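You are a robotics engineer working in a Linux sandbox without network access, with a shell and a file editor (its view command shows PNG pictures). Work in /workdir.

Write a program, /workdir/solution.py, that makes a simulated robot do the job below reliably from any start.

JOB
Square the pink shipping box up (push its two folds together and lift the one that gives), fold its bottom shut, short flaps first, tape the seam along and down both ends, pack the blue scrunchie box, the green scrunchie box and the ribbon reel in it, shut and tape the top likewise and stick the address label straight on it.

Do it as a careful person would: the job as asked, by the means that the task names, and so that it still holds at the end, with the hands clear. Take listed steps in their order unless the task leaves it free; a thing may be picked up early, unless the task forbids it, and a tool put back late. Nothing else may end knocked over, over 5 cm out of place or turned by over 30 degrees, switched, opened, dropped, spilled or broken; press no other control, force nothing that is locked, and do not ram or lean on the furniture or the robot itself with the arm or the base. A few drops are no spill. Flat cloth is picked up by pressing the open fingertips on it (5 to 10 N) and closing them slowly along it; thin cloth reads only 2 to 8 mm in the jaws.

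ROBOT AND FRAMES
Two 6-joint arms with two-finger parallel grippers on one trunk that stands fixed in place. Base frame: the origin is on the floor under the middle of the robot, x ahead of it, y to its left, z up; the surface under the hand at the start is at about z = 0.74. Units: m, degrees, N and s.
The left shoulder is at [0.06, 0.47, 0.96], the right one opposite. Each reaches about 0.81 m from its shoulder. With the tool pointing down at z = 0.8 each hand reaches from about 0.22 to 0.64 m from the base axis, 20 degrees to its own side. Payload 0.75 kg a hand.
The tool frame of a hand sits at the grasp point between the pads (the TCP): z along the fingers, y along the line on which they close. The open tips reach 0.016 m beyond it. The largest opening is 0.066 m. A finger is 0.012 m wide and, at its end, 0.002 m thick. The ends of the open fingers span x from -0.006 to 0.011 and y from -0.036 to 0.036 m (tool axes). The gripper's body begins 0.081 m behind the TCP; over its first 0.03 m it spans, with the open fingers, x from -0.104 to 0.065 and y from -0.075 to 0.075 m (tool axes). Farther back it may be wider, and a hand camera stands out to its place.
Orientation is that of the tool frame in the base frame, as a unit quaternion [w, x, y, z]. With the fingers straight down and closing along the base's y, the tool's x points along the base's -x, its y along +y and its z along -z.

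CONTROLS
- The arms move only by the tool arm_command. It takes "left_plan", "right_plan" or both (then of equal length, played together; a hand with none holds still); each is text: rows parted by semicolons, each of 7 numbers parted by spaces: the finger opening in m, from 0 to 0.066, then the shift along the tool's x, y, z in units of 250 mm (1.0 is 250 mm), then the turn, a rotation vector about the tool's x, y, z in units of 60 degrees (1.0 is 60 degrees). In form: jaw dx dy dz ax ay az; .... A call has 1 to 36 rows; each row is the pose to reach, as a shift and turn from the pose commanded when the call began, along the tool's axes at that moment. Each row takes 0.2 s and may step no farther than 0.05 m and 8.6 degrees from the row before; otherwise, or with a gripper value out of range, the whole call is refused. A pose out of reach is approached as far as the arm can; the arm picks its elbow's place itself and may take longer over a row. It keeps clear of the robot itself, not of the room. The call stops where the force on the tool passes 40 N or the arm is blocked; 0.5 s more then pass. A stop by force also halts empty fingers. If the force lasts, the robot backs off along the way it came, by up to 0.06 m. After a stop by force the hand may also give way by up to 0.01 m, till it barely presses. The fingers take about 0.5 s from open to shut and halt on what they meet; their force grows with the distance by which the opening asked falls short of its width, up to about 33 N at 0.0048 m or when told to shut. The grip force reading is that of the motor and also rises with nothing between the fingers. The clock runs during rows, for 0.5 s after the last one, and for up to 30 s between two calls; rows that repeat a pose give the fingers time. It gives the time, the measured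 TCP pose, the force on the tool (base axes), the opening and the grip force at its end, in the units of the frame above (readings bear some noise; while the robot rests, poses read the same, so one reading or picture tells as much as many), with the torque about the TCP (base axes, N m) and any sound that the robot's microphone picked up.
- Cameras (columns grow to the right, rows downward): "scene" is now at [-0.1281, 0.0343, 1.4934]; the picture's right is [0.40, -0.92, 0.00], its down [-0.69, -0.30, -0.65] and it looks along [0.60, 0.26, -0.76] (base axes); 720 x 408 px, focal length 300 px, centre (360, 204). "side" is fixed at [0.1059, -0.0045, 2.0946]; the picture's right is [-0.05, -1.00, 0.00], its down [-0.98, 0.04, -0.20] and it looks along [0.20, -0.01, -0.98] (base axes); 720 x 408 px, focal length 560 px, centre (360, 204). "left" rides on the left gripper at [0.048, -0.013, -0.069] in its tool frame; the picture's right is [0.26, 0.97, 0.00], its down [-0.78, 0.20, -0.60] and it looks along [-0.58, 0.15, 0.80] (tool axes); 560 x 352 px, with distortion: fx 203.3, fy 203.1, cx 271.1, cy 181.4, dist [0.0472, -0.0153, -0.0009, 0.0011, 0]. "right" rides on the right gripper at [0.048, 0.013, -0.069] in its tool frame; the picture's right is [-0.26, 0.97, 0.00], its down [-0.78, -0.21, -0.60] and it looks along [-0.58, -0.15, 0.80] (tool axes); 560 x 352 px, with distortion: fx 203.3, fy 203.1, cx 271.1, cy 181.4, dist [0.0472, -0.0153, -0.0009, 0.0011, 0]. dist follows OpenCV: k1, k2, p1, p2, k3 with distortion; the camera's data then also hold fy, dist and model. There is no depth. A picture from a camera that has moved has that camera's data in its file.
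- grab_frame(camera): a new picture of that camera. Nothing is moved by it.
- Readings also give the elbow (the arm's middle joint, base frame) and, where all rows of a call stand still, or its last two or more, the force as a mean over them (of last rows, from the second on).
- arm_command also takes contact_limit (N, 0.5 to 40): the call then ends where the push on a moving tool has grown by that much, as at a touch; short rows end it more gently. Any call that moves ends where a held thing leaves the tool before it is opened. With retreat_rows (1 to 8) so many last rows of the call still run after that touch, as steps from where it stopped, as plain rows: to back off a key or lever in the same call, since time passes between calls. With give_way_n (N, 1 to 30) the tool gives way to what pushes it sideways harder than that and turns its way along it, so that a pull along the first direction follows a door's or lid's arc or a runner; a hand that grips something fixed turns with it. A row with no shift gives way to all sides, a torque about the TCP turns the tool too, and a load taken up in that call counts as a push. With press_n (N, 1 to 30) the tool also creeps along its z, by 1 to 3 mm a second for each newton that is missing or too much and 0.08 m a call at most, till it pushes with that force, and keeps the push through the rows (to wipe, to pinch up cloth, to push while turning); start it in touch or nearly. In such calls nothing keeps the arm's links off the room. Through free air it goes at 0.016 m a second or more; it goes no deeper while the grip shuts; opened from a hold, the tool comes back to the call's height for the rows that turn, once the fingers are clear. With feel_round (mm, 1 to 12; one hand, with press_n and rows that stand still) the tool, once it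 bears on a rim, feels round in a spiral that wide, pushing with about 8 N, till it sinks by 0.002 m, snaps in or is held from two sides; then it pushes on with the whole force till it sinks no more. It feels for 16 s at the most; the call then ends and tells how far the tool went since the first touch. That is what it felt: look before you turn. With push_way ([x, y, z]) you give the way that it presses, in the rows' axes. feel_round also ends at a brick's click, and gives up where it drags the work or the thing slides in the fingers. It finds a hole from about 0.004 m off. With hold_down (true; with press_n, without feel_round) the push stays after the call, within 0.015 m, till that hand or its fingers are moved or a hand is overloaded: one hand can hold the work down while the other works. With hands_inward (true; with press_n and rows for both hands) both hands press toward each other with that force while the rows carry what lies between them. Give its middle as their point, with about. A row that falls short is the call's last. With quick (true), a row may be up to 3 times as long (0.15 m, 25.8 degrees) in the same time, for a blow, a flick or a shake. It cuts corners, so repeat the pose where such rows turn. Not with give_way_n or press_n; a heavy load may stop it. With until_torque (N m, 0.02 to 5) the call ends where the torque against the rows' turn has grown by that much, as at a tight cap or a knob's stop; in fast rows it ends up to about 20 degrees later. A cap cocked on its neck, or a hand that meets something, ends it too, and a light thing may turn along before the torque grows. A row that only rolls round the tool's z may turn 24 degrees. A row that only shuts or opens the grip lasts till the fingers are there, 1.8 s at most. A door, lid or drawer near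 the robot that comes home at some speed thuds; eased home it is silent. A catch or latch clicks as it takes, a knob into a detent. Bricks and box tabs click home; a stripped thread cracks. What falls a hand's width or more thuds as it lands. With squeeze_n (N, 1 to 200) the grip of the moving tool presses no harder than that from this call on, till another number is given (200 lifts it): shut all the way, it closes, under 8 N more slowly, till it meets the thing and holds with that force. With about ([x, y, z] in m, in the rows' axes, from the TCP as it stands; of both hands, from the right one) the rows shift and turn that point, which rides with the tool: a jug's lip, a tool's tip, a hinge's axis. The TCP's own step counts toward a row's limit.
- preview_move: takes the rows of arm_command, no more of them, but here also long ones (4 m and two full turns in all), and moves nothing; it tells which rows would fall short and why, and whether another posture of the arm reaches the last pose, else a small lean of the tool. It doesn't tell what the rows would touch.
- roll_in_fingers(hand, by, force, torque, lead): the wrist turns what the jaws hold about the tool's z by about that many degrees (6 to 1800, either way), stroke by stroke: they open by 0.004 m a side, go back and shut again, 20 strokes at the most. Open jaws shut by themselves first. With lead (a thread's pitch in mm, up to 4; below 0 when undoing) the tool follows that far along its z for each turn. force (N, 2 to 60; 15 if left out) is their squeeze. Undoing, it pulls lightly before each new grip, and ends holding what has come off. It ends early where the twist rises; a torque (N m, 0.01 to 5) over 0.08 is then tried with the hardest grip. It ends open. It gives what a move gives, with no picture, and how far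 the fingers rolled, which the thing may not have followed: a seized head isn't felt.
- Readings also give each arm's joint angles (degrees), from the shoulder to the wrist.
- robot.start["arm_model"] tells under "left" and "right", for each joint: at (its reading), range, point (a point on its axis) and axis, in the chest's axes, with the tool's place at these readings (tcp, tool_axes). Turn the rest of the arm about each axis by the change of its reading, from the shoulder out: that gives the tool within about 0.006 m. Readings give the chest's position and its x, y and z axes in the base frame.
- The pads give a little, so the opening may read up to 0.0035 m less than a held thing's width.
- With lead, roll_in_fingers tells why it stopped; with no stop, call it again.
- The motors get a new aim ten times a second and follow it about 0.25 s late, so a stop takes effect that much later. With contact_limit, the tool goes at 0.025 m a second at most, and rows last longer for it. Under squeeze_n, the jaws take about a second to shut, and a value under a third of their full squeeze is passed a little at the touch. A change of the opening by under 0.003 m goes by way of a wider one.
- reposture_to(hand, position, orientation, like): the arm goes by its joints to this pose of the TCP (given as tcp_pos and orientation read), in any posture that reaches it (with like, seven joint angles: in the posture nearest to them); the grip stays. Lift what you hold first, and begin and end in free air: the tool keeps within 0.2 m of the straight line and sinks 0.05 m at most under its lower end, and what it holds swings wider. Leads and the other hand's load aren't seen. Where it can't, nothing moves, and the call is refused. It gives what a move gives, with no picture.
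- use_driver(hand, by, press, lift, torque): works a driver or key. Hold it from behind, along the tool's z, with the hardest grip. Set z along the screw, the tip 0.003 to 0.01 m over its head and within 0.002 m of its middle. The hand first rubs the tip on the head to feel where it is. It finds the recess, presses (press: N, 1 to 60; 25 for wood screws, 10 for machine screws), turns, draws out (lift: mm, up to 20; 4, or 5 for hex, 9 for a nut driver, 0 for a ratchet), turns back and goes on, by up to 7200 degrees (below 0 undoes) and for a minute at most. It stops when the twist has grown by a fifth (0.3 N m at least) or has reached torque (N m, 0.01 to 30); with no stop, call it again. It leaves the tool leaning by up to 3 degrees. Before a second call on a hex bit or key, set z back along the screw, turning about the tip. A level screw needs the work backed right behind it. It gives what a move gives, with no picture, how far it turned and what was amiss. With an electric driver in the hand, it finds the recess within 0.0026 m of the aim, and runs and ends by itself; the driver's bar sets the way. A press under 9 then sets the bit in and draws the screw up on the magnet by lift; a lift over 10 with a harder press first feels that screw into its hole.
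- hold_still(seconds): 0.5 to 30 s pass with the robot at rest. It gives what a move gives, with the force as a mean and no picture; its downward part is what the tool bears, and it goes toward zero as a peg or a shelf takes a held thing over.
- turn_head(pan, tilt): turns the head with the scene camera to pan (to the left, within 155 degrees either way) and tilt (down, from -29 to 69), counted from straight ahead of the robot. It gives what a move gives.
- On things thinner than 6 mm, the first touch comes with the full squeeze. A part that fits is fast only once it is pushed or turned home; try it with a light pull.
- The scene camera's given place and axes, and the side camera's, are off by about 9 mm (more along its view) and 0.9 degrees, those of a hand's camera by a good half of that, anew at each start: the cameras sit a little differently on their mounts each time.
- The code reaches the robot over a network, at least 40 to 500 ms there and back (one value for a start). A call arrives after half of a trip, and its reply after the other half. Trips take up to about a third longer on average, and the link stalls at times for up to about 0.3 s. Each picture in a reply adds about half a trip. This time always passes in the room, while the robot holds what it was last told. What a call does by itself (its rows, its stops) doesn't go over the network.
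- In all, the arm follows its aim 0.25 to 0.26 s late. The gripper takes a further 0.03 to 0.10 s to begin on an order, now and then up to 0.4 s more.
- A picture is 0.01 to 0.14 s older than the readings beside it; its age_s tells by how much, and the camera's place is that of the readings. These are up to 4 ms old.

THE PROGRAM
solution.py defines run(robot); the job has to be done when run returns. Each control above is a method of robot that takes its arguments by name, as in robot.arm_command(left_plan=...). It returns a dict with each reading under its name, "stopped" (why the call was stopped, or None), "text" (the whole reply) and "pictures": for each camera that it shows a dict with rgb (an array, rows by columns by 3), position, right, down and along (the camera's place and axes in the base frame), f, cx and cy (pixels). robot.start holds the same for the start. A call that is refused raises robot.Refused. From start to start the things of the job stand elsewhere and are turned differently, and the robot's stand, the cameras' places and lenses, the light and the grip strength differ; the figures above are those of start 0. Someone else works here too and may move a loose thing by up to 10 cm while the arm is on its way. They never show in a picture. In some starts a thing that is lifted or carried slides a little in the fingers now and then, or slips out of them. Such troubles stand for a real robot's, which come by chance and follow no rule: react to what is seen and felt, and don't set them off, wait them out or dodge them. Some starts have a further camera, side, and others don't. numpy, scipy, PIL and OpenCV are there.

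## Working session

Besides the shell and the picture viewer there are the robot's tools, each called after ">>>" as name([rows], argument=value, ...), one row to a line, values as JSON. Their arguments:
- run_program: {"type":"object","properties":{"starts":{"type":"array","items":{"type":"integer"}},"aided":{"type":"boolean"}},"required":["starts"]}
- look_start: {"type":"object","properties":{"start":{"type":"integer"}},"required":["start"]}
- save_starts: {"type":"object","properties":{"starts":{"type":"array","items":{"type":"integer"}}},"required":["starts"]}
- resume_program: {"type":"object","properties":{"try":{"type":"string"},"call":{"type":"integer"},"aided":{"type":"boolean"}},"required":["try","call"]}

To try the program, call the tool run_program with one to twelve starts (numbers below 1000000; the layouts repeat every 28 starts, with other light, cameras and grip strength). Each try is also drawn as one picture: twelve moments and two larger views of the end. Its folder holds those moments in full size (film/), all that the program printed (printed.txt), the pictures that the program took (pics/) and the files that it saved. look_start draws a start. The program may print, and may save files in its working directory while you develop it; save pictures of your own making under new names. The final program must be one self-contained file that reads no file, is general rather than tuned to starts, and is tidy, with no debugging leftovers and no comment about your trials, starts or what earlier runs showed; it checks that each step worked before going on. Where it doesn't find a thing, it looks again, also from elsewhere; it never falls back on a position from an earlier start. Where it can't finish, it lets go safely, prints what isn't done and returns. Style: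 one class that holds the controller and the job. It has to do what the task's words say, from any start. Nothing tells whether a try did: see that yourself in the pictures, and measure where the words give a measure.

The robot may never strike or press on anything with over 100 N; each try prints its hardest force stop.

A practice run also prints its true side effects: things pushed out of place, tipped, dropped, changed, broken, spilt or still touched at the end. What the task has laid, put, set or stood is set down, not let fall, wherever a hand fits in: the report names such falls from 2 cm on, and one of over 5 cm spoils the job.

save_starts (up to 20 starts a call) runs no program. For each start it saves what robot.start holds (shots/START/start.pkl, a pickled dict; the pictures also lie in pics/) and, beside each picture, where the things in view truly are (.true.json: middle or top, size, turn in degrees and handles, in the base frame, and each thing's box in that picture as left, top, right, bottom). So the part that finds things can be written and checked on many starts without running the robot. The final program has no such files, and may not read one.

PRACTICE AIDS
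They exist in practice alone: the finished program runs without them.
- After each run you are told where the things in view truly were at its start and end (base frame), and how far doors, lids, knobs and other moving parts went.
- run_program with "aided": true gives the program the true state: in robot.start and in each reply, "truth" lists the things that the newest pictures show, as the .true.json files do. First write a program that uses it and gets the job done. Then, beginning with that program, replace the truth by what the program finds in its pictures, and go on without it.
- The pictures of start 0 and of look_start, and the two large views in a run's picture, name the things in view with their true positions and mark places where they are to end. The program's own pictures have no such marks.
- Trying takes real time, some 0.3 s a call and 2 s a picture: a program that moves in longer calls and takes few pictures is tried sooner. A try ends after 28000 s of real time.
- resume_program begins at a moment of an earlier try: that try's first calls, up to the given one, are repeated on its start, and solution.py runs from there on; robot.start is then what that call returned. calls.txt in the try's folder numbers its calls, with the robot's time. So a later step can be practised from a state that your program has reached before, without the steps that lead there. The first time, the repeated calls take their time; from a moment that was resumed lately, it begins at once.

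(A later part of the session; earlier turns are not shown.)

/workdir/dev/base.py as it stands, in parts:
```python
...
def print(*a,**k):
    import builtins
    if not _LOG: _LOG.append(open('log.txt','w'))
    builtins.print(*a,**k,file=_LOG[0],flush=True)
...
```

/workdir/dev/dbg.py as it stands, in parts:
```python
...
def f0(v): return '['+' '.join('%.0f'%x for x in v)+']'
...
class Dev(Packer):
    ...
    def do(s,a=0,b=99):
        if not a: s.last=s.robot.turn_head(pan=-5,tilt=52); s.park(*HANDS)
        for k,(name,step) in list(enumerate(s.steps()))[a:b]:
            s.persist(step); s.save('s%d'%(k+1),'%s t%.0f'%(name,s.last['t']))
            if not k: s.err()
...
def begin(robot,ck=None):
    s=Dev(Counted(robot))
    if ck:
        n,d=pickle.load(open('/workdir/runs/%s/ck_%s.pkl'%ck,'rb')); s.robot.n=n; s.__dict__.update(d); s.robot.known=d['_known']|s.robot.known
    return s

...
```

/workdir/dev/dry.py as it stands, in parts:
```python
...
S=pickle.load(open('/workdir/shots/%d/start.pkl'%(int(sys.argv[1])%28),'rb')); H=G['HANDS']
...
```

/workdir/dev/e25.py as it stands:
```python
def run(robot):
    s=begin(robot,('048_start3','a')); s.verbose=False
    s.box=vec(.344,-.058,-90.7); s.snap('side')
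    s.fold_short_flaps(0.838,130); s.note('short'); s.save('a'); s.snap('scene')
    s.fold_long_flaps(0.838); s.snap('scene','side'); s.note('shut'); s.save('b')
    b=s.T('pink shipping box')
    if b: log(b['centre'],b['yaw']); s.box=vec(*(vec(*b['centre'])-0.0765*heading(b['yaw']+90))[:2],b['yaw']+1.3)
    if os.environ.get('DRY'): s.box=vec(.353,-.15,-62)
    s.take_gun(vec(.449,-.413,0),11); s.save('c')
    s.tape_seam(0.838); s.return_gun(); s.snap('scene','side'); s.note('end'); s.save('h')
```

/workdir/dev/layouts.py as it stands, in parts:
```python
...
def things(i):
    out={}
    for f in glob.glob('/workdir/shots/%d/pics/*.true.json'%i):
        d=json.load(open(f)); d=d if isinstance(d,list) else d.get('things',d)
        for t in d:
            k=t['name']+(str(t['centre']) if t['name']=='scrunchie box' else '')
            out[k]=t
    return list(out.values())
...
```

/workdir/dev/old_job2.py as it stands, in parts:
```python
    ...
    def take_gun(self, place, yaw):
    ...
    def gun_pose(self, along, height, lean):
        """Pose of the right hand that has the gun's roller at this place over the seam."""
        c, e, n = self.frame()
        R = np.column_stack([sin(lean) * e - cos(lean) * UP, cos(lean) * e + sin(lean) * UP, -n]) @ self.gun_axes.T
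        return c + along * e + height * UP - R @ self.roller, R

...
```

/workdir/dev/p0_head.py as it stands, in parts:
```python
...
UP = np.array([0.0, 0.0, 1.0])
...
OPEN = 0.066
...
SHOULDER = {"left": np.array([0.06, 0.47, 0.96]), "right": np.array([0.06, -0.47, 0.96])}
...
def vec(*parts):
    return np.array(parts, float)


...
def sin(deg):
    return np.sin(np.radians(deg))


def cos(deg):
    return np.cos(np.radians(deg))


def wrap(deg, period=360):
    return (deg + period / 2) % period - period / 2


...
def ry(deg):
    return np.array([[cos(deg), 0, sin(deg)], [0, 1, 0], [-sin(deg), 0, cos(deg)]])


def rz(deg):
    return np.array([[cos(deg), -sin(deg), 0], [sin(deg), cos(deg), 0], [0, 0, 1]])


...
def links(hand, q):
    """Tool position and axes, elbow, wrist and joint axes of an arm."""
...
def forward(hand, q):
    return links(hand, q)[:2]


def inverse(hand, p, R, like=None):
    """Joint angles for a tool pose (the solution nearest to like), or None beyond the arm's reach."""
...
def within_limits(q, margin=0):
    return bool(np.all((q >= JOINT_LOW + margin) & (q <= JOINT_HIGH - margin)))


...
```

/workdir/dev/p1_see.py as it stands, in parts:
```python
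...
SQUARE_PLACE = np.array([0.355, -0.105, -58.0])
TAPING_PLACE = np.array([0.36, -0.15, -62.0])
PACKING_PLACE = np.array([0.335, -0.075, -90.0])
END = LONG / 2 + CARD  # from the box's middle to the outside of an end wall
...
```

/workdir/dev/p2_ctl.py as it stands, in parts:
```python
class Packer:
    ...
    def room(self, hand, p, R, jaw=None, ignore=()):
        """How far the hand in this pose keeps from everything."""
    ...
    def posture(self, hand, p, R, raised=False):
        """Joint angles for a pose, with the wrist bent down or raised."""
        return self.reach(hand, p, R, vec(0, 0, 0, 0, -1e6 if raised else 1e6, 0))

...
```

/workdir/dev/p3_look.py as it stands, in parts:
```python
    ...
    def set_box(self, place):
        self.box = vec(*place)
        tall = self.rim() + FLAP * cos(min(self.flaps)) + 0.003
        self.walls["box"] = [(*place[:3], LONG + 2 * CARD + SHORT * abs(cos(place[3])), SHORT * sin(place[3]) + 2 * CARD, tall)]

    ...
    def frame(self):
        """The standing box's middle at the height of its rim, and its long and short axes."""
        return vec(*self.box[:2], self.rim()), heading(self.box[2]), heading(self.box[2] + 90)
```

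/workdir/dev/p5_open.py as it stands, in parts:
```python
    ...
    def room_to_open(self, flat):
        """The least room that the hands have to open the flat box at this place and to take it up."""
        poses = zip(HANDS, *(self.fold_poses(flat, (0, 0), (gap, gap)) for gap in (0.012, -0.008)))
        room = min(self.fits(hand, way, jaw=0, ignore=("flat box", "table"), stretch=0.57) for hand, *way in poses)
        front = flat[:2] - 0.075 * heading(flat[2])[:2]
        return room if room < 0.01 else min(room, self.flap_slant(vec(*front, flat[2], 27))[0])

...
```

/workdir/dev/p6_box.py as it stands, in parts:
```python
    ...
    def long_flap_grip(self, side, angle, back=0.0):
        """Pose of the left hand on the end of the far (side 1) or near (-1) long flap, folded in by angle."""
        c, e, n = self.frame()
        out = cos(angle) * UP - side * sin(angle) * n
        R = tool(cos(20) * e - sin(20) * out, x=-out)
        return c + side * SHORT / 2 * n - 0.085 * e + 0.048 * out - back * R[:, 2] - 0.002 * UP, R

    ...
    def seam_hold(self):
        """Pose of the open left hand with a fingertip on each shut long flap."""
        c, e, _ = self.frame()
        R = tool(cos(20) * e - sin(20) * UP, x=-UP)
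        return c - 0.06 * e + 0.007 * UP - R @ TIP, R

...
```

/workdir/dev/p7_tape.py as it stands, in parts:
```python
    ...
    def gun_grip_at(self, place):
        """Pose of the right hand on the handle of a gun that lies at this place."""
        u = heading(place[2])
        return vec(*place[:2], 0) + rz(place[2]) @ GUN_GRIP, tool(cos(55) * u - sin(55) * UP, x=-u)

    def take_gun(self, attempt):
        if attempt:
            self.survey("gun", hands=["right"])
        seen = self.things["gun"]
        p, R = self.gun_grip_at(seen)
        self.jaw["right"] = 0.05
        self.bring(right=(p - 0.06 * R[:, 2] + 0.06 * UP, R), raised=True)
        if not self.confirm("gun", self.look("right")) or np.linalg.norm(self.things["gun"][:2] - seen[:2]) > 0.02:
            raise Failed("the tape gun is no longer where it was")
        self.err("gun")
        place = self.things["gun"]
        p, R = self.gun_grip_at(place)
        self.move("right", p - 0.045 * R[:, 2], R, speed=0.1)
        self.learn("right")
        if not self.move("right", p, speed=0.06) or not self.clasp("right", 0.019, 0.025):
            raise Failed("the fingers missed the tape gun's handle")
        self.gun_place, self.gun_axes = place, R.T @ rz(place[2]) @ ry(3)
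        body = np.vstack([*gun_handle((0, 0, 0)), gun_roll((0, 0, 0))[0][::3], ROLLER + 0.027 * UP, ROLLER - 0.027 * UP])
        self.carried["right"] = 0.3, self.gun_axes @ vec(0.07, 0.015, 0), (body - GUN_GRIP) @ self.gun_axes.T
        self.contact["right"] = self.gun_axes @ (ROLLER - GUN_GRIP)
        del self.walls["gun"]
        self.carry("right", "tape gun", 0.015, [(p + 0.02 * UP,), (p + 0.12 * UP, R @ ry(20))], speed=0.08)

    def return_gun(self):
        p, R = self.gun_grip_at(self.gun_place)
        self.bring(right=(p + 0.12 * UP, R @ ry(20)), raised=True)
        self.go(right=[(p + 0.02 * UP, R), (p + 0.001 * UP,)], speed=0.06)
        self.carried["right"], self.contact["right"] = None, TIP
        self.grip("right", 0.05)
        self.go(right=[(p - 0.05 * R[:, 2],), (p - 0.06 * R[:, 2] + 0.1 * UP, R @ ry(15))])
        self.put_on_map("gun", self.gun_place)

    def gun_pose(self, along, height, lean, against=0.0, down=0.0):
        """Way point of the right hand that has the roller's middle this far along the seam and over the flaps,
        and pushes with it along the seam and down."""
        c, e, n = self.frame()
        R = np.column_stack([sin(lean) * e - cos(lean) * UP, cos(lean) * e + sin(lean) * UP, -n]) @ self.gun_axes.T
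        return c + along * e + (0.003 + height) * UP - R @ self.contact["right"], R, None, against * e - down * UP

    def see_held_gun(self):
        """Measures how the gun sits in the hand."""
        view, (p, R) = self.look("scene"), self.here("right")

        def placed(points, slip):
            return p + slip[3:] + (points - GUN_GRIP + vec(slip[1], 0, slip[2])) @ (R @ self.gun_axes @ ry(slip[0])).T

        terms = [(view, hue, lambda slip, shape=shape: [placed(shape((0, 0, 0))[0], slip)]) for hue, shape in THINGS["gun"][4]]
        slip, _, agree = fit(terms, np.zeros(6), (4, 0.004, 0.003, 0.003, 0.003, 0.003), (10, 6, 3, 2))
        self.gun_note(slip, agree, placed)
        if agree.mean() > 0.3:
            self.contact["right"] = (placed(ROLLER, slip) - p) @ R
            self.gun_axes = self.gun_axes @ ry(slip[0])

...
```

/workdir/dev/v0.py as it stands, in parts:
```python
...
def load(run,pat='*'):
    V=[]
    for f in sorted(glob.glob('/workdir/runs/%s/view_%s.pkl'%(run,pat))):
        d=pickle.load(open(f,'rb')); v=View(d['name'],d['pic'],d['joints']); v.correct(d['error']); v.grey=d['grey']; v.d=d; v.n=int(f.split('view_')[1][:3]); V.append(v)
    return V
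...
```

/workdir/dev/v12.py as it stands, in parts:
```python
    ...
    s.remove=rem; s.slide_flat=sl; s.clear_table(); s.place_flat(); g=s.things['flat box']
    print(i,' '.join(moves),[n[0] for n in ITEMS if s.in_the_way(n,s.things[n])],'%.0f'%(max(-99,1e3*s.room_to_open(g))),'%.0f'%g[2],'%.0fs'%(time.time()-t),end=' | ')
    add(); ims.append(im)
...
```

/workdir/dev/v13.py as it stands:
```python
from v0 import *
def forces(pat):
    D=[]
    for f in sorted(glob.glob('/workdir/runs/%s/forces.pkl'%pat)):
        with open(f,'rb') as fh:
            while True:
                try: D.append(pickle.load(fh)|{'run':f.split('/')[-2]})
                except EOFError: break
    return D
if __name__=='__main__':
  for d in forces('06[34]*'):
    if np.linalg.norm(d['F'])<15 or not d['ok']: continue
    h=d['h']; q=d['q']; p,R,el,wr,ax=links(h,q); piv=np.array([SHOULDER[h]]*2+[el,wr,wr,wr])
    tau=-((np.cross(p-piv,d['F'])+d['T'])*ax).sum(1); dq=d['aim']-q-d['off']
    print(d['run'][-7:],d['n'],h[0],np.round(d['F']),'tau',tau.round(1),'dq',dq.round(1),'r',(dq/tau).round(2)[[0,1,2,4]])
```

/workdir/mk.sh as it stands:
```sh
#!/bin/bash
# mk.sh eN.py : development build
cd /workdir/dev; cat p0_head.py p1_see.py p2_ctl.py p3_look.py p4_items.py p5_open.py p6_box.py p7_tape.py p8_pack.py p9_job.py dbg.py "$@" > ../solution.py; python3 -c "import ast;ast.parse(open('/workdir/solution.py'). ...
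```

```bash
cd /workdir/dev; sed -i 's/return room if room < 0.01 else min(room, self.flap_slant/return room if room < -0.01 else min(room, self.flap_slant/' p5_open.py; time python3 v12.py; cat v11.py | head -30
```

```text
0 S2 [] 8 -79 2s | from v0 import *
from layouts import things
exec(open('p2_ctl.py').read()+open('p3_look.py').read()+open('p4_items.py').read())
def setup(i):
    class R: start=pickle.load(open(f'../shots/{i}/start.pkl','rb'))
    s=Packer(R); v=View('scene',R.start['pictures']['scene']); v.grey=np.median(v.table_grey(),0)
    s.look=lambda c:v; s.take_stock(); return s
def top(s,i,S=330):
    im=np.full((int(0.55*S),int(1.1*S),3),255,np.uint8); px=lambda p:(int((0.42-p[1])*S),int((0.72-p[0])*S))
    cv2.line(im,px((s.edges[0],1)),px((s.edges[0],-1)),(150,150,150)); cv2.line(im,px((0,s.edges[1])),px((1,s.edges[1])),(150,150,150)); cv2.line(im,px((0,.05)),px((1,.05)),(200,230,200))
    cv2.putText(im,str(i),(3,15),0,0.55,(0,0,0),2); cv2.rectangle(im,(0,0),im.shape[1::-1],(0,0,0),2)
    def add(col=None):
        for n in s.things:
            for w in s.walls[n]: cv2.polylines(im,[np.array([px(p) for p in brick(*w[:5],0)[[0,2,6,4]]])],True,col or {'blue box':(255,0,0),'green box':(0,150,0),'reel':(150,0,100),'flat box':(200,0,255)}.get(n,(60,60,60)),1,cv2.LINE_AA)
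    return im,add
if __name__=='__main__':
  ims=[]
  for i in range(28):
    s=setup(i); im,add=top(s,i); add((210,210,210)); moves=[]; t=time.time()
    def rem(name,hand,g,spot,end): moves.append(name[0]+hand[0]+'%d/%d/%d'%(g[1],g[2],end[2])); s.put_on_map(name,spot)
    s.remove=rem; s.clear_table(); add(); ims.append(im)
    print(i,' '.join(moves),[n for n in ITEMS if s.in_the_way(n,s.things[n])],'%.1f'%(time.time()-t),end=' | ')
  tile(ims,5)Traceback (most recent call last):
  File "/workdir/dev/v12.py", line 10, in <module>
    s.remove=rem; s.slide_flat=sl; s.clear_table(); s.place_flat(); g=s.things['flat box']
                                   ~~~~~~~~~~~~~^^
  File "<string>", line 549, in clear_table
  File "/workdir/dev/v12.py", line 8, in rem
    def rem(name,hand,g,spot,end): moves.append(name[0]+hand[0]+'%d/%d/%d'%(g[1],g[2],end[2])); s.put_on_map(name,spot)
                                                                ~~~~~~~~~~^~~~~~~~~~~~~~~~~~~
TypeError: %d format: a real number is required, not tuple

real	0m4.853s
user	0m4.975s
sys	0m0.064s
```

```bash
cd /workdir/dev; sed -i "s#'%d/%d/%d'%(g\[1\],g\[2\],end\[2\])#'%d/%d/%d'%(g[1][0],g[2],end[2])#" v12.py; sed -i "s#'%.0f'%g\[2\],#'%.2f %.2f %.0f'%tuple(g),#" v12.py; time python3 v12.py; grep -n "def tile" -A8 v0.py
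```

```text
0 S2 [] 8 0.38 -0.14 -79 2s | 1 bl15/0/0 gl30/0/7 S1 S2 S2 [] 8 0.38 -0.18 -79 6s | 2 bl30/0/0 gr30/0/0 gl15/0/7 S1 S2 [] 20 0.41 -0.21 -79 6s | 3 S2 [] 8 0.38 -0.11 -79 2s | 4 bl0/0/0 S2 [] 20 0.43 -0.17 -86 4s | 5 gl30/0/0 S2 [] 20 0.41 -0.18 -79 5s | 6 gl30/0/0 rl30/0/0 S1 S2 S2 [] 8 0.38 -0.18 -79 5s | 7 bl30/0/0 rl44/0/0 S1 S2 [] 20 0.40 -0.06 -72 5s | 8 bl30/0/0 rl30/0/0 S1 S2 [] 20 0.38 -0.18 -72 5s | 9 rl30/0/0 S2 S2 [] 8 0.38 -0.17 -79 3s | 10 bl15/0/0 S2 [] 8 0.38 -0.18 -79 4s | 11 bl30/0/0 rl15/0/0 S2 [] 11 0.40 -0.18 -79 3s | 12 bl0/15/7 rr30/0/0 rl30/0/0 S2 [] 20 0.38 -0.18 -72 4s | 13 gl30/7/0 S2 S2 [] 8 0.38 -0.17 -79 4s | 14 bl15/0/0 gl30/0/0 S2 [] 20 0.38 -0.18 -72 6s | 15 bl30/7/0 rr44/0/0 rl0/0/0 S1 S2 [] 20 0.41 -0.18 -79 5s | 16 gl30/-15/0 rl30/0/0 S1 S2 [] 20 0.38 -0.20 -72 4s | 17 bl30/0/0 rl30/0/0 S1 [] 17 0.44 -0.15 -92 4s | 18 bl0/0/7 rl30/0/0 S2 S2 ['r'] 8 0.38 -0.20 -79 4s | 19 gl15/15/0 bl30/0/0 rl30/0/0 S2 [] 8 0.38 -0.18 -79 4s | 20 bl0/7/0 gl0/-7/0 S2 [] 11 0.40 -0.11 -79 4s | 21 gl0/0/0 rl30/0/0 S2 [] 8 0.38 -0.11 -79 3s | 22 S2 [] 11 0.38 -0.11 -72 2s | 23 gl30/0/0 S2 [] 20 0.41 -0.15 -79 5s | 24 bl30/0/0 rl30/0/0 S2 [] 8 0.38 -0.15 -79 3s | 25 gl30/0/0 rl30/0/0 S2 [] 20 0.43 -0.17 -72 5s | 26 gr30/7/0 gl0/0/0 S2 [] 20 0.38 -0.17 -72 4s | 27 gl30/0/-15 S1 S2 [] 20 0.41 -0.18 -79 5s | 13:def tile(ims,cols,out='/workdir/tmp/a.png'):
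14-    h=max(i.shape[0] for i in ims);w=max(i.shape[1] for i in ims); rows=(len(ims)+cols-1)//cols
15-    M=np.zeros((rows*h,cols*w,3),np.uint8)
16-    for n,i in enumerate(ims): M[n//cols*h:n//cols*h+i.shape[0],n%cols*w:n%cols*w+i.shape[1]]=i
17-    cv2.imwrite(out,M)
18-def load(run,pat='*'):
19-    V=[]
20-    for f in sorted(glob.glob('/workdir/runs/%s/view_%s.pkl'%(run,pat))):
21-        d=pickle.load(open(f,'rb')); v=View(d['name'],d['pic'],d['joints']); v.correct(d['error']); v.grey=d['grey']; v.d=d; v.n=int(f.split('view_')[1][:3]); V.append(v)
real	2m18.683s
user	2m18.660s
sys	0m0.132s
```

```bash
cd /workdir/dev; grep -n "gun" old_job2.py e23.py e25.py | cut -c1-260 | head -40
```

```text
old_job2.py:11:    def overbend(self, begun, place):
old_job2.py:22:        self.both([poses(begun + k * (148 - begun), min(1, 1.5 * k)) for k in np.linspace(0, 1, 7)[1:]], turn=30)
old_job2.py:93:    def take_gun(self, place, yaw):
old_job2.py:98:        self.gun_home = p, R
old_job2.py:99:        self.gun_axes = R.T @ turned(3 * v) @ np.column_stack([u, v, UP])
old_job2.py:100:        self.roller = self.gun_axes @ vec(0.183, -0.041, 0.003)
old_job2.py:106:        self.carried["right"] = (0.3, self.gun_axes @ vec(0.07, 0.015, 0))
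old_job2.py:109:    def return_gun(self):
old_job2.py:110:        p, R = self.gun_home
old_job2.py:116:    def gun_pose(self, along, height, lean):
old_job2.py:117:        """Pose of the right hand that has the gun's roller at this place over the seam."""
old_job2.py:119:        R = np.column_stack([sin(lean) * e - cos(lean) * UP, cos(lean) * e + sin(lean) * UP, -n]) @ self.gun_axes.T
old_job2.py:127:            self.go(right=[self.gun_pose(along, top + height, lean) for along, height, lean in spots], speed=speed, turn=15)
old_job2.py:130:        above = self.reach("right", *self.gun_pose(end + 0.02, top + 0.055, 8))
old_job2.py:154:        self.go(right=[self.gun_pose(0, top + 0.06, 20), self.gun_pose(0.1, top + 0.06, 10)], speed=0.08)
e23.py:10:    p,R=s.gun_home; v=heading(11+90)
e23.py:12:    above=s.reach('right',*s.gun_pose(0.1335,0.97,8))
e25.py:9:    s.take_gun(vec(.449,-.413,0),11); s.save('c')
e25.py:10:    s.tape_seam(0.838); s.return_gun(); s.snap('scene','side'); s.note('end'); s.save('h')
```

```bash
cd /workdir/dev; sed -n 93,158p old_job2.py | cut -c1-200; cat > /tmp/e.py <<'E'
def main(robot):
    s=begin(robot); s.do(0,1)
    s.set_box((*TAPING_PLACE,90)); s.flaps=(90,)*4; s.set_box(s.box)
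    p,R=s.gun_grip_at(s.things['gun']); print(s.things['gun'])
    for dz,t in((0,0),(.02,0),(.12,0),(.12,20),(.12,-20),(.2,0)): print(dz,t,s.posture('right',p+dz*UP,R@ry(t),True).round())
    s.take_gun(0); print(s.posture('right',*s.gun_pose(END+.03,.055,7)[:2],True).round())
E
../mk.sh /tmp/e.py;  W=0.002 python3 dry.py 3 2>&1 | tail -12
```

```text
    def take_gun(self, place, yaw):
        u, v = heading(yaw), heading(yaw + 90)
        R = tool(u * cos(55) - UP * sin(55), x=-u)
        p = place - 0.045 * u - 0.017 * v
        p[2] = 0.766
        self.gun_home = p, R
        self.gun_axes = R.T @ turned(3 * v) @ np.column_stack([u, v, UP])
        self.roller = self.gun_axes @ vec(0.183, -0.041, 0.003)
        self.jump("right", p - 0.06 * R[:, 2] + 0.1 * UP, turned(-15 * v) @ R, raised=True)
        self.move("right", p - 0.05 * R[:, 2], R, 0.05)
        self.learn("right")
        self.move("right", p, speed=0.06)
        self.grip("right", 0)
        self.carried["right"] = (0.3, self.gun_axes @ vec(0.07, 0.015, 0))
        self.go(right=[(p + 0.02 * UP,), (p + 0.12 * UP, turned(-20 * v) @ R)], speed=0.08)

    def return_gun(self):
        p, R = self.gun_home
        self.go(right=[(p + 0.02 * UP, R), (p + 0.001 * UP,)], speed=0.06)
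        self.carried["right"] = None
        self.grip("right", 0.05)
        self.go(right=[(p - 0.05 * R[:, 2],), (p - 0.06 * R[:, 2] + 0.1 * UP, R @ ry(-15))])

    def gun_pose(self, along, height, lean):
        """Pose of the right hand that has the gun's roller at this place over the seam."""
        c, e, n = self.frame()
        R = np.column_stack([sin(lean) * e - cos(lean) * UP, cos(lean) * e + sin(lean) * UP, -n]) @ self.gun_axes.T
        return c + along * e + height * UP - R @ self.roller, R

    def tape_seam(self, rim):
        c, e, n = self.frame()
        top, end = rim + 0.003, 0.1085

        def roll(*spots, speed=0.035):
            self.go(right=[self.gun_pose(along, top + height, lean) for along, height, lean in spots], speed=speed, turn=15)

        lifted = self.joints["right"]
        above = self.reach("right", *self.gun_pose(end + 0.02, top + 0.055, 8))
        aside = vec(lifted[0], *above[1:])
        self.swing("right", aside, above)
        self.shift("left", -0.01 * UP)
        roll((end + 0.021, -0.05, 7), speed=0.08)
        self.note("ready")
        self.save("e")
        roll((end - 0.01, -0.05, 7), (end - 0.01, 0.002, 7))
        self.note("up")
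        roll((end - 0.006, 0.012, 8), (end - 0.003, 0.02, 9), (end - 0.004, 0.006, 14), (0.024, 0.003, 25))
        self.note("on top")
        slant = tool(0.5 * e - 0.5 * n - 0.7 * UP, x=-UP)
        spot = c - 0.02 * e + 0.056 * n + top * UP - slant @ TIP
        self.shift("left", 0.055 * UP)
        self.swing("left", self.reach("left", spot + 0.05 * UP - 0.03 * e + 0.02 * n, slant))
        self.go(left=[(spot + 0.02 * UP, slant, 0.0), (spot - 0.016 * UP,)], speed=0.05)
        self.note("anchored")
        roll((-0.087, -0.001, 40), (-end - 0.03, -0.001, 40))
        self.note("edge")
        self.save("f")
        roll((-end - 0.025, -0.002, 50), (-end, -0.003, 50), (-end + 0.001, -0.028, 58), (-end + 0.001, -0.053, 62))
        self.note("down")
        self.save("g")
        roll((-end - 0.03, -0.05, 52), (-end - 0.04, -0.03, 35), (-end - 0.035, 0.04, 20))
        self.go(right=[self.gun_pose(0, top + 0.06, 20), self.gun_pose(0.1, top + 0.06, 10)], speed=0.08)
        self.note("away")
        self.shift("left", 0.06 * UP)
        self.swing("right", above, aside, lifted)
[ 0.4451515  -0.41570668 14.67411469]
0 0 [ -1.  20. 145. -24. -21.  10.]
0.02 0 [ -1.  15. 146. -31. -17.  17.]
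0.12 0 [  -1.   -6.  142. -139.  -13.  127.]
0.12 20 [   3.   -1.  128. -175.  -38.  164.]
0.12 -20 [ -5.  -3. 154. -34. -29.  19.]
0.2 0 [  -1.  -18.  134. -163.  -31.  152.]
JOINT JUMP right [  -3.   -6.  150. -101.  -10.   86.] [ -3.  -1. 151. -72. -11.  58.]
JOINT JUMP right [ -0.  10. 143. -50. -10.  37.] [   0.    6.  141. -102.   -7.   90.]
JOINT JUMP right [   0.    6.  141. -102.   -7.   90.] [   1.    3.  139. -147.  -11.  135.]
[ 28. -19. 106. 173. -41.  -1.]
dry ok, t 19
```

```bash
cd /workdir/runs; ls | tr '\n' ' ' | cut -c1-1500; grep -a "^#.* r " 049*/log.txt | sed -n '1,200p' | awk 'NR%1==0' | grep -a -n "" | tail -32 | cut -c1-170
```

```text
003_start0 004_start0 004_start9 005_start0 006_start0 007_start10 007_start3 008_start3 009_start3 010_start3 011_start3 012_start3 013_start3 014_start3 015_start3 016_start3 017_start3 018_start3 019_start3 020_start3 021_start3 022_start3 023_start3 024_start3 025_start3 026_start3 027_start3 028_start3 029_start3 030_start3 031_start3 032_start3 033_start3 034_start3 035_start3 036_start3 037_start3 038_start3 039_start3 040_start3 041_start3 042_start3 043_start3 044_start3 045_start3 046_start3 047_start3 048_start3 049_start3 050_start3 051_start3 052_start3 053_start3 054_start3 055_start3 056_start3 057_start3 058_start3 059_start3 060_start3 061_start12 061_start15 061_start19 061_start2 061_start26 061_start6 062_start20 063_start1 063_start21 063_start8 064_start0 064_start18 064_start20 064_start27 064_start7 065_start0 065_start18 065_start20 065_start27 065_start7 066_start20 067_start20 
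```

```bash
cd /workdir/runs; grep -a " r \[" 049*/log.txt | tail -22 | cut -c1-170; echo; grep -a " r \[" 04[456]*/log.txt | cut -c1-190 | tail -30
```

```text
045_start3/log.txt:#141 t250 r [0.400 -0.236 1.164] e [-164.9 323.1 -197.8] [-39.2 -18.1 -0.1] F [1 -16 -6] w22.2 q [92 55 43 -69 92 -139]
046_start3/log.txt:#139 t248 r [0.241 0.077 0.982] e [-4.2 2.0 -1.2] [2.9 0.1 -0.3] F [-2 2 -3] w22.2 q [93 54 46 -74 94 -142]
046_start3/log.txt:#140 t249 r [0.235 0.089 1.000] e [0.6 -1.4 -3.7] [0.7 -0.3 -0.5] F [-0 -22 -5] w22.2 q [93 54 40 -72 94 -143]
046_start3/log.txt:#141 t251 r [0.243 0.074 1.020] e [-2.3 0.4 -2.2] [0.5 -0.1 -0.2] F [-2 25 -3] w22.2 q [92 46 50 -68 90 -137]
046_start3/log.txt:#142 t252 r [0.251 0.058 1.039] e [-1.0 1.7 -2.0] [0.4 -0.4 -0.1] F [-0 22 -3] w22.2 q [90 38 58 -65 84 -131]
046_start3/log.txt:#143 t254 r [0.255 0.050 1.057] e [-1.3 0.5 -1.2] [0.4 -0.3 -0.1] F [-0 20 -2] w22.2 q [89 33 62 -63 82 -129]
046_start3/log.txt:#144 t255 r [0.262 0.036 1.083] e [-1.6 0.4 -1.4] [0.2 -0.0 -0.2] F [-0 20 -1] w22.0 q [88 28 65 -60 80 -128]
046_start3/log.txt:#145 t257 r [0.269 0.022 1.113] e [-1.2 0.6 -2.9] [0.2 -0.3 -0.3] F [1 12 -3] w22.0 q [86 23 66 -58 78 -128]
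046_start3/log.txt:#146 t259 r [0.279 0.003 1.141] e [-1.3 0.9 -0.9] [0.4 -0.1 -0.2] F [0 18 2] w22.0 q [84 17 68 -55 76 -129]
046_start3/log.txt:#147 t263 r [0.400 -0.236 1.164] e [-0.7 1.3 -2.4] [0.0 -0.3 -0.2] F [7 9 1] w21.8 q [46 -18 104 -30 46 -156]
```

```bash
cd /workdir/dev; cat > /tmp/a.py <<'E'
from v13 import *
for d in forces('049_start3'):
    if d['h']=='right' and 251<=d['n']<=283: print(d['n'],d['ok'],d['q'].round(),(1e3*forward('right',d['aim'])[0]).round(),np.round(d['F']))
E
cp /tmp/a.py a.py; python3 a.py; rm a.py
```

```text
(no output)
```

```bash
cd /workdir/dev; sed -i 's/R @ ry(20)/R @ ry(-20)/g; s/R @ ry(15))\])/R @ ry(-15))])/' p7_tape.py; sed -i 's/self.bring(right=(p - 0.06 \* R\[:, 2\] + 0.06 \* UP, R), raised=True)/self.bring(right=(p - 0.06 * R[:, 2] + 0.06 * UP, R @ ry(-10)), raised=True)/' p7_tape.py; cat > /tmp/e.py <<'E'
def main(robot):
    s=begin(robot); s.do(0,1); s.take_gun(0); s.walls={k:s.walls[k] for k in('table','platform')}; s.leaflet=.535
    wall=END+.009
    for x,y,yaw in product((.36,.38,.40),(-.17,-.15,-.13,-.11),(-62,-68,-74)):
        o=[]
        for s.upright in(False,True):
            s.box=vec(x,y,yaw,90); c,e,n=s.frame()
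            R=[s.gun_pose(*k)[:2] for k in((END+.03,.055,7),(wall+.016,-.05,7),(wall,0,7),(-END-.03,.002,45),(-wall,-.053,62),(-END-.04,-.03,35))]
            q=[inverse('right',*P) for P in R]; far=max(np.linalg.norm(p-.2*r[:,2]-SHOULDER['right']) for p,r in R)
            q6=max(wrap(k[5]+180) for k in q[:3]); q6=min(wrap(k[5]+180) for k in q[:3])
            L=[s.long_flap_grip(sd,a,b) for sd,a,b in((1,0,.07),(1,73,.06),(-1,0,.07),(-1,73,0),(-1,40,.06))]
            h,sl=s.seam_hold(); L+=[(h,sl),(h-.07*e-.025*n+.075*UP,sl)]
            ql=[inverse('left',*P,vec(0,0,0,0,-1e6,0)) for P in L]
            o.append('q6 %3.0f far %.3f Rroom %3.0f | L %s far %.2f q5 %.0f q46 %.0f'%(q6,far,1e3*min(s.room('right',*P,0.02,('table',)) for P in R),f0([1e3*s.room('left',*P,j,('table',)) for P,j in zip(L,(.03,.012,.03,0,.016,OPEN,OPEN))][2:]),max(np.linalg.norm(p-.2*r[:,2]-SHOULDER['left']) for p,r in L),max(k[4] for k in ql),max(np.abs(k[[3,5]]).max() for k in ql)))
        print(x,y,yaw,o[0].split('Rroom')[0],o[0].split(']')[1],'||',o[1])
E
../mk.sh /tmp/e.py;  W=0.002 python3 dry.py 3 2>&1 | tail -40
```

```text
0.36 -0.17 -62 q6  -7 far 0.559   far 0.45 q5 -16 q46 98 || q6  -6 far 0.553 Rroom  20 | L [32 29 26 36 56] far 0.45 q5 -27 q46 91
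0.36 -0.17 -68 q6   8 far 0.590   far 0.45 q5 -14 q46 101 || q6  15 far 0.584 Rroom  20 | L [32 44 40 45 65] far 0.45 q5 -27 q46 94
0.36 -0.17 -74 q6  22 far 0.619   far 0.45 q5 -18 q46 109 || q6  32 far 0.614 Rroom  22 | L [34 59 52 57 79] far 0.46 q5 -29 q46 101
0.36 -0.15 -62 q6  -1 far 0.579   far 0.43 q5 -17 q46 96 || q6   3 far 0.573 Rroom  20 | L [32 29 26 36 56] far 0.43 q5 -29 q46 89
0.36 -0.15 -68 q6  14 far 0.610   far 0.43 q5 -16 q46 100 || q6  22 far 0.604 Rroom  20 | L [32 44 40 45 65] far 0.43 q5 -29 q46 93
0.36 -0.15 -74 q6  27 far 0.639   far 0.43 q5 -20 q46 107 || q6  39 far 0.634 Rroom  22 | L [34 59 52 57 79] far 0.44 q5 -31 q46 99
0.36 -0.13 -62 q6   5 far 0.599   far 0.41 q5 -18 q46 93 || q6  11 far 0.593 Rroom  20 | L [32 29 26 36 56] far 0.41 q5 -31 q46 86
0.36 -0.13 -68 q6  19 far 0.629   far 0.41 q5 -17 q46 99 || q6  29 far 0.624 Rroom  20 | L [32 44 40 45 65] far 0.42 q5 -31 q46 92
0.36 -0.13 -74 q6  32 far 0.659   far 0.42 q5 -22 q46 106 || q6  44 far 0.654 Rroom  22 | L [34 59 52 57 79] far 0.43 q5 -33 q46 98
0.36 -0.11 -62 q6  10 far 0.618   far 0.39 q5 -18 q46 91 || q6  18 far 0.613 Rroom  20 | L [32 29 26 36 56] far 0.39 q5 -32 q46 86
0.36 -0.11 -68 q6  24 far 0.649   far 0.39 q5 -19 q46 98 || q6  35 far 0.644 Rroom  20 | L [32 44 40 45 65] far 0.40 q5 -33 q46 91
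0.36 -0.11 -74 q6  36 far 0.678   far 0.40 q5 -24 q46 104 || q6  48 far 0.674 Rroom  22 | L [34 59 52 57 79] far 0.41 q5 -35 q46 96
0.38 -0.17 -62 q6  -9 far 0.559   far 0.46 q5 -14 q46 97 || q6 -10 far 0.553 Rroom  20 | L [32 49 40 50 65] far 0.46 q5 -26 q46 90
0.38 -0.17 -68 q6   5 far 0.591   far 0.46 q5 -14 q46 104 || q6  11 far 0.585 Rroom  20 | L [33 64 52 62 78] far 0.46 q5 -26 q46 97
0.38 -0.17 -74 q6  19 far 0.621   far 0.46 q5 -19 q46 112 || q6  29 far 0.616 Rroom  28 | L [43 77 67 75 95] far 0.47 q5 -29 q46 104
0.38 -0.15 -62 q6  -4 far 0.579   far 0.44 q5 -15 q46 95 || q6  -1 far 0.573 Rroom  20 | L [32 49 40 50 65] far 0.44 q5 -28 q46 89
0.38 -0.15 -68 q6  11 far 0.611   far 0.44 q5 -16 q46 103 || q6  19 far 0.605 Rroom  20 | L [33 64 52 62 78] far 0.44 q5 -28 q46 96
0.38 -0.15 -74 q6  24 far 0.641   far 0.45 q5 -21 q46 110 || q6  35 far 0.636 Rroom  28 | L [43 77 67 75 95] far 0.46 q5 -31 q46 102
0.38 -0.13 -62 q6   2 far 0.599   far 0.42 q5 -16 q46 94 || q6   7 far 0.593 Rroom  20 | L [32 49 40 50 65] far 0.42 q5 -29 q46 89
0.38 -0.13 -68 q6  16 far 0.630   far 0.42 q5 -17 q46 102 || q6  25 far 0.625 Rroom  20 | L [33 64 52 62 78] far 0.43 q5 -30 q46 94
0.38 -0.13 -74 q6  29 far 0.660   far 0.43 q5 -23 q46 108 || q6  41 far 0.655 Rroom  28 | L [43 77 67 75 95] far 0.44 q5 -33 q46 100
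0.38 -0.11 -62 q6   7 far 0.618   far 0.40 q5 -17 q46 94 || q6  14 far 0.613 Rroom  20 | L [32 49 40 50 65] far 0.40 q5 -31 q46 88
0.38 -0.11 -68 q6  20 far 0.650   far 0.41 q5 -19 q46 101 || q6  31 far 0.645 Rroom  20 | L [33 64 52 62 78] far 0.41 q5 -32 q46 93
0.38 -0.11 -74 q6  33 far 0.680   far 0.42 q5 -25 q46 107 || q6  45 far 0.675 Rroom  28 | L [43 77 67 75 95] far 0.43 q5 -35 q46 99
0.4 -0.17 -62 q6 -12 far 0.560   far 0.46 q5 -13 q46 99 || q6 -18 far 0.554 Rroom  20 | L [34 68 53 67 77] far 0.46 q5 -25 q46 93
0.4 -0.17 -68 q6   2 far 0.592   far 0.47 q5 -14 q46 107 || q6   7 far 0.587 Rroom  27 | L [43 82 67 80 92] far 0.47 q5 -25 q46 100
0.4 -0.17 -74 q6  16 far 0.624   far 0.47 q5 -20 q46 115 || q6  26 far 0.618 Rroom  38 | L [58 96 85 94 110] far 0.48 q5 -28 q46 107
0.4 -0.15 -62 q6  -6 far 0.579   far 0.45 q5 -14 q46 98 || q6  -5 far 0.574 Rroom  20 | L [34 68 53 67 77] far 0.45 q5 -27 q46 92
0.4 -0.15 -68 q6   8 far 0.612   far 0.45 q5 -16 q46 106 || q6  15 far 0.607 Rroom  27 | L [43 82 67 80 92] far 0.45 q5 -28 q46 98
0.4 -0.15 -74 q6  22 far 0.643   far 0.46 q5 -22 q46 113 || q6  32 far 0.638 Rroom  38 | L [58 96 85 94 110] far 0.47 q5 -31 q46 105
0.4 -0.13 -62 q6  -1 far 0.599   far 0.43 q5 -15 q46 97 || q6   3 far 0.594 Rroom  20 | L [34 68 53 67 77] far 0.43 q5 -28 q46 91
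0.4 -0.13 -68 q6  13 far 0.632   far 0.43 q5 -18 q46 105 || q6  22 far 0.627 Rroom  27 | L [43 82 67 80 92] far 0.44 q5 -30 q46 97
0.4 -0.13 -74 q6  26 far 0.663   far 0.44 q5 -24 q46 111 || q6  38 far 0.658 Rroom  38 | L [58 96 85 94 110] far 0.45 q5 -33 q46 103
0.4 -0.11 -62 q6   4 far 0.619   far 0.41 q5 -16 q46 97 || q6   9 far 0.614 Rroom  20 | L [34 68 53 67 77] far 0.41 q5 -30 q46 90
0.4 -0.11 -68 q6  17 far 0.652   far 0.42 q5 -20 q46 103 || q6  27 far 0.647 Rroom  27 | L [43 82 67 80 92] far 0.42 q5 -32 q46 96
0.4 -0.11 -74 q6  30 far 0.683   far 0.43 q5 -26 q46 110 || q6  42 far 0.678 Rroom  38 | L [58 96 85 94 110] far 0.44 q5 -35 q46 102
dry ok, t 18
```

```bash
cd /workdir/dev; python3 -c "
import pickle;S=pickle.load(open('../shots/3/start.pkl','rb'));a=S['arm_model']['right'];print([j['range'] for j in a['joints']] if 'joints' in a else a)" | cut -c1-600
sed -i 's/for x,y,yaw in product(.*/for x,y,yaw in product((.335,.35,.365),(-.21,-.19,-.17),(-68,-72,-76)):/; s/)\]\[2:\])/)])/' /tmp/e.py; ../mk.sh /tmp/e.py;  W=0.002 python3 dry.py 3 2>&1 | tail -40
```

```text
{'at': [62.96, 35.32, 0.0, 36.6, 0.06, 108.95, 62.84], 'range': [[-175.0, 175.0], [-104.0, 70.0], [0.0, 0.0], [2.0, 178.0], [-175.0, 175.0], [-105.0, 126.0], [-175.0, 175.0]], 'point': [[0.06, -0.47, -0.0481], [0.06, -0.47, 0.0], [0.06, -0.47, 0.0], [0.1609, -0.2723, 0.2104], [0.2473, -0.1029, 0.2725], [0.2906, -0.0182, 0.3035], [0.2898, -0.0196, 0.1988]], 'axis': [[0.0, 0.0, 1.0], [-0.8907, 0.4546, 0.0], [0.0, 0.0, 0.0], [-0.8907, 0.4546, 0.0], [0.4321, 0.8467, 0.3105], [-0.8908, 0.4543, 0.001], [-0.0077, -0.0129, -0.9999]], 'slides': [False, False, False, False, False, False, False], 'tcp': 
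0.335 -0.21 -68 q6  -3 far 0.550   far 0.47 q5 -12 q46 100 || q6  -0 far 0.544 Rroom  20 | L [96 -5 32 19 24 28 55] far 0.47 q5 -24 q46 94
0.335 -0.21 -72 q6   8 far 0.569   far 0.47 q5 -12 q46 106 || q6  14 far 0.563 Rroom  20 | L [106 5 32 30 31 34 59] far 0.48 q5 -24 q46 99
0.335 -0.21 -76 q6  18 far 0.587   far 0.48 q5 -15 q46 111 || q6  26 far 0.581 Rroom  20 | L [117 10 32 40 42 41 67] far 0.48 q5 -25 q46 104
0.335 -0.19 -68 q6   5 far 0.570   far 0.45 q5 -13 q46 99 || q6  10 far 0.564 Rroom  20 | L [96 -5 32 19 24 28 55] far 0.45 q5 -26 q46 92
0.335 -0.19 -72 q6  15 far 0.589   far 0.46 q5 -14 q46 104 || q6  23 far 0.583 Rroom  20 | L [106 5 32 30 31 34 59] far 0.46 q5 -26 q46 97
0.335 -0.19 -76 q6  24 far 0.607   far 0.46 q5 -17 q46 109 || q6  35 far 0.601 Rroom  20 | L [117 10 32 40 42 41 67] far 0.47 q5 -28 q46 102
0.335 -0.17 -68 q6  12 far 0.590   far 0.44 q5 -15 q46 97 || q6  20 far 0.584 Rroom  20 | L [96 -5 32 19 24 28 55] far 0.44 q5 -28 q46 91
0.335 -0.17 -72 q6  21 far 0.608   far 0.44 q5 -16 q46 103 || q6  31 far 0.603 Rroom  20 | L [106 5 32 30 31 34 59] far 0.44 q5 -28 q46 96
0.335 -0.17 -76 q6  30 far 0.627   far 0.44 q5 -19 q46 107 || q6  42 far 0.621 Rroom  20 | L [117 10 32 40 42 41 67] far 0.45 q5 -30 q46 100
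0.35 -0.21 -68 q6  -5 far 0.550   far 0.48 q5 -11 q46 102 || q6  -3 far 0.544 Rroom  20 | L [106 4 32 34 32 39 60] far 0.48 q5 -23 q46 96
0.35 -0.21 -72 q6   5 far 0.569   far 0.48 q5 -12 q46 108 || q6  11 far 0.564 Rroom  20 | L [117 7 32 45 42 45 67] far 0.48 q5 -23 q46 101
0.35 -0.21 -76 q6  15 far 0.588   far 0.48 q5 -16 q46 113 || q6  24 far 0.582 Rroom  22 | L [129 19 33 54 50 54 77] far 0.49 q5 -25 q46 106
0.35 -0.19 -68 q6   3 far 0.570   far 0.46 q5 -13 q46 101 || q6   7 far 0.564 Rroom  20 | L [106 4 32 34 32 39 60] far 0.46 q5 -25 q46 94
0.35 -0.19 -72 q6  13 far 0.589   far 0.46 q5 -14 q46 106 || q6  20 far 0.584 Rroom  20 | L [117 7 32 45 42 45 67] far 0.47 q5 -26 q46 99
0.35 -0.19 -76 q6  22 far 0.608   far 0.47 q5 -18 q46 111 || q6  32 far 0.602 Rroom  22 | L [129 19 33 54 50 54 77] far 0.47 q5 -28 q46 104
0.35 -0.17 -68 q6   9 far 0.590   far 0.44 q5 -14 q46 100 || q6  16 far 0.584 Rroom  20 | L [106 4 32 34 32 39 60] far 0.44 q5 -27 q46 93
0.35 -0.17 -72 q6  19 far 0.609   far 0.44 q5 -16 q46 105 || q6  29 far 0.603 Rroom  20 | L [117 7 32 45 42 45 67] far 0.45 q5 -28 q46 97
0.35 -0.17 -76 q6  28 far 0.628   far 0.45 q5 -20 q46 109 || q6  39 far 0.622 Rroom  22 | L [129 19 33 54 50 54 77] far 0.46 q5 -30 q46 102
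0.365 -0.21 -68 q6  -6 far 0.550   far 0.49 q5 -11 q46 105 || q6  -5 far 0.544 Rroom  20 | L [116 7 32 49 43 49 68] far 0.49 q5 -22 q46 98
0.365 -0.21 -72 q6   3 far 0.570   far 0.49 q5 -13 q46 111 || q6   8 far 0.565 Rroom  20 | L [128 15 33 59 51 57 77] far 0.49 q5 -23 q46 103
0.365 -0.21 -76 q6  13 far 0.590   far 0.49 q5 -17 q46 116 || q6  21 far 0.584 Rroom  27 | L [141 22 38 68 61 66 88] far 0.50 q5 -25 q46 108
0.365 -0.19 -68 q6   1 far 0.570   far 0.47 q5 -12 q46 103 || q6   5 far 0.564 Rroom  20 | L [116 7 32 49 43 49 68] far 0.47 q5 -24 q46 96
0.365 -0.19 -72 q6  10 far 0.590   far 0.47 q5 -15 q46 109 || q6  18 far 0.584 Rroom  20 | L [128 15 33 59 51 57 77] far 0.47 q5 -25 q46 101
0.365 -0.19 -76 q6  20 far 0.609   far 0.47 q5 -19 q46 114 || q6  30 far 0.604 Rroom  27 | L [141 22 38 68 61 66 88] far 0.48 q5 -27 q46 106
0.365 -0.17 -68 q6   7 far 0.590   far 0.45 q5 -14 q46 102 || q6  14 far 0.584 Rroom  20 | L [116 7 32 49 43 49 68] far 0.45 q5 -27 q46 95
0.365 -0.17 -72 q6  17 far 0.610   far 0.45 q5 -17 q46 107 || q6  26 far 0.604 Rroom  20 | L [128 15 33 59 51 57 77] far 0.46 q5 -28 q46 99
0.365 -0.17 -76 q6  26 far 0.629   far 0.46 q5 -21 q46 112 || q6  37 far 0.624 Rroom  27 | L [141 22 38 68 61 66 88] far 0.47 q5 -30 q46 104
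dry ok, t 18
```

```bash
cd /workdir/dev; cat > /tmp/e.py <<'E'
def main(robot):
    s=begin(robot); s.do(0,1); s.take_gun(0); s.walls={k:s.walls[k] for k in('table','platform')}; s.leaflet=.535
    wall=END+.009
    for x,y,yaw in product((.34,.36,.38),(-.21,-.19,-.17),(-66,-70,-74)):
        o=[]
        for s.upright in(False,True):
            s.box=vec(x,y,yaw,90); c,e,n=s.frame()
            R=[s.gun_pose(*k)[:2] for k in((END+.03,.055,7),(wall+.016,-.05,7),(wall,0,7),(-END-.03,.002,45),(-wall,-.053,62),(-END-.03,-.05,52),(-END-.04,-.03,35))]
            q=[inverse('right',*P) for P in R]; far=[np.linalg.norm(p-.2*r[:,2]-SHOULDER['right']) for p,r in R]
            o.append('q4 %s q5 %.0f far %s'%(f0([k[3] for k in q[:3]]),max(k[4] for k in q),f0(1e3*np.array(far[3:]))))
        print(x,y,yaw,*o)
E
../mk.sh /tmp/e.py;  W=0.002 python3 dry.py 3 2>&1 | tail -40
```

```text
0.34 -0.21 -66 q4 [-0 -4 -9] q5 95 far [535 540 536 504] q4 [-1 -16 -16] q5 92 far [511 534 524 480]
0.34 -0.21 -70 q4 [-8 -17 -19] q5 99 far [552 560 555 521] q4 [-12 -52 -31] q5 95 far [530 554 543 497]
0.34 -0.21 -74 q4 [-16 -29 -27] q5 102 far [570 578 573 538] q4 [-22 -63 -42] q5 99 far [548 572 562 515]
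0.34 -0.19 -66 q4 [-6 -14 -16] q5 97 far [553 560 555 522] q4 [-9 -49 -28] q5 94 far [531 554 543 499]
0.34 -0.19 -70 q4 [-14 -27 -25] q5 100 far [571 579 574 540] q4 [-20 -63 -40] q5 97 far [549 574 563 517]
0.34 -0.19 -74 q4 [-22 -36 -32] q5 105 far [588 598 593 556] q4 [-29 -68 -47] q5 101 far [567 592 581 534]
0.34 -0.17 -66 q4 [-12 -23 -22] q5 98 far [572 580 575 541] q4 [-17 -62 -37] q5 95 far [550 574 563 518]
0.34 -0.17 -70 q4 [-19 -34 -30] q5 103 far [590 599 594 558] q4 [-26 -68 -46] q5 100 far [569 594 583 536]
Traceback (most recent call last):
  File "/workdir/dev/dry.py", line 38, in <module>
    m=M(); G['run'](m); print('dry ok, t %.0f'%m.t)
           ~~~~~~~~^^^
  File "/workdir/solution.py", line 1881, in run
    try: main(robot)
         ~~~~^^^^^^^
  File "/workdir/solution.py", line 1894, in main
    o.append('q4 %s q5 %.0f far %s'%(f0([k[3] for k in q[:3]]),max(k[4] for k in q),f0(1e3*np.array(far[3:]))))
                                                               ~~~^^^^^^^^^^^^^^^^^
  File "/workdir/solution.py", line 1894, in <genexpr>
    o.append('q4 %s q5 %.0f far %s'%(f0([k[3] for k in q[:3]]),max(k[4] for k in q),f0(1e3*np.array(far[3:]))))
                                                                   ~^^^
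TypeError: 'NoneType' object is not subscriptable
```

```bash
cd /workdir/dev; python3 - <<'E'
import re
s=open('p7_tape.py').read()
old=s[s.index('        R = np.column_stack([sin(lean) * e - cos(lean) * UP'):s.index('    def see_held_gun')]
new='''        square = np.column_stack([sin(lean) * e - cos(lean) * UP, cos(lean) * e + sin(lean) * UP, -n]) @ self.gun_axes.T
        for turn in range(10):
            R = rz(-turn * np.sign(along)) @ square
            p = c + along * e + (0.003 + height) * UP - R @ self.contact["right"]
            q = inverse("right", p, R, vec(0, 0, 0, 0, -1e6, 0))
            if q is not None and q[2] > 28 and q[3] > 0 and within_limits(q - self.offset["right"], 2):
                break
        return p, R, None, against * e - down * UP

'''
s=s.replace(old,new).replace('''and pushes with it along the seam and down."""''','''and pushes with it along the seam and down. The gun is turned off square only as far as the arm needs."""''')
open('p7_tape.py','w').write(s)
s=open('p1_see.py').read()
s=s.replace("TAPING_PLACE = np.array([0.36, -0.15, -62.0])","TAPING_PLACE = np.array([0.355, -0.19, -70.0])")
open('p1_see.py','w').write(s)
E
python3 -c "
exec(open('p0_head.py').read())
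for q3 in(14,20,28,35,40,46): print(q3,np.linalg.norm(links('right',vec(0,0,q3,0,0,0))[3]-SHOULDER['right']).round(4))"
cat > /tmp/e.py <<'E'
def main(robot):
    s=begin(robot); rt=s.route
    def route(h,g):
        t=rt(h,g); P=[forward(h,q)[0] for q,*_ in t]
        import inspect; f=[f.function for f in inspect.stack()[1:7] if f.function not in('go','move','travel','both','logged','persist','<dictcomp>')]
        if len(t)>22: print(h[0],f[:2],len(t),f0(s.joints[h]),f0(g),'top %.2f'%max(p[2] for p in P),'far %.2f'%max(p[0] for p in P),'room %.0f'%(1e3*min(s.room(h,*forward(h,q)) for q,*_ in t)))
        return t
    s.route=route; s.do()
E
../mk.sh /tmp/e.py;  W=0.002 python3 dry.py 3 2>&1 | tail -40; grep -a TIGHT ../tmp/dry/log.txt | grep -v "grip'\|_gun\|label"
```

```text
14 0.6058
20 0.6042
28 0.5995
35 0.593
40 0.5871
46 0.5784
Traceback (most recent call last):
  File "/workdir/dev/dry.py", line 38, in <module>
    m=M(); G['run'](m); print('dry ok, t %.0f'%m.t)
           ~~~~~~~~^^^
  File "/workdir/solution.py", line 1887, in run
    try: main(robot)
         ~~~~^^^^^^^
  File "/workdir/solution.py", line 1898, in main
    s.route=route; s.do()
                   ~~~~^^
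  File "/workdir/solution.py", line 1857, in do
    s.persist(step); s.save('s%d'%(k+1),'%s t%.0f'%(name,s.last['t']))
                     ~~~~~~^^^^^^^^^^^^^^^^^^^^^^^^^^^^^^^^^^^^^^^^^^^
  File "/workdir/solution.py", line 1808, in save
    pickle.dump((s.robot.n,{k:v for k,v in s.__dict__.items() if k not in('robot','last')}|{'_truth':s.robot.truth,'_known':s.robot.known}),open('ck_%s.pkl'%name,'wb'))
    ~~~~~~~~~~~^^^^^^^^^^^^^^^^^^^^^^^^^^^^^^^^^^^^^^^^^^^^^^^^^^^^^^^^^^^^^^^^^^^^^^^^^^^^^^^^^^^^^^^^^^^^^^^^^^^^^^^^^^^^^^^^^^^^^^^^^^^^^^^^^^^^^^^^^^^^^^^^^^^^^^^^^
AttributeError: Can't get local object 'main.<locals>.route'
```

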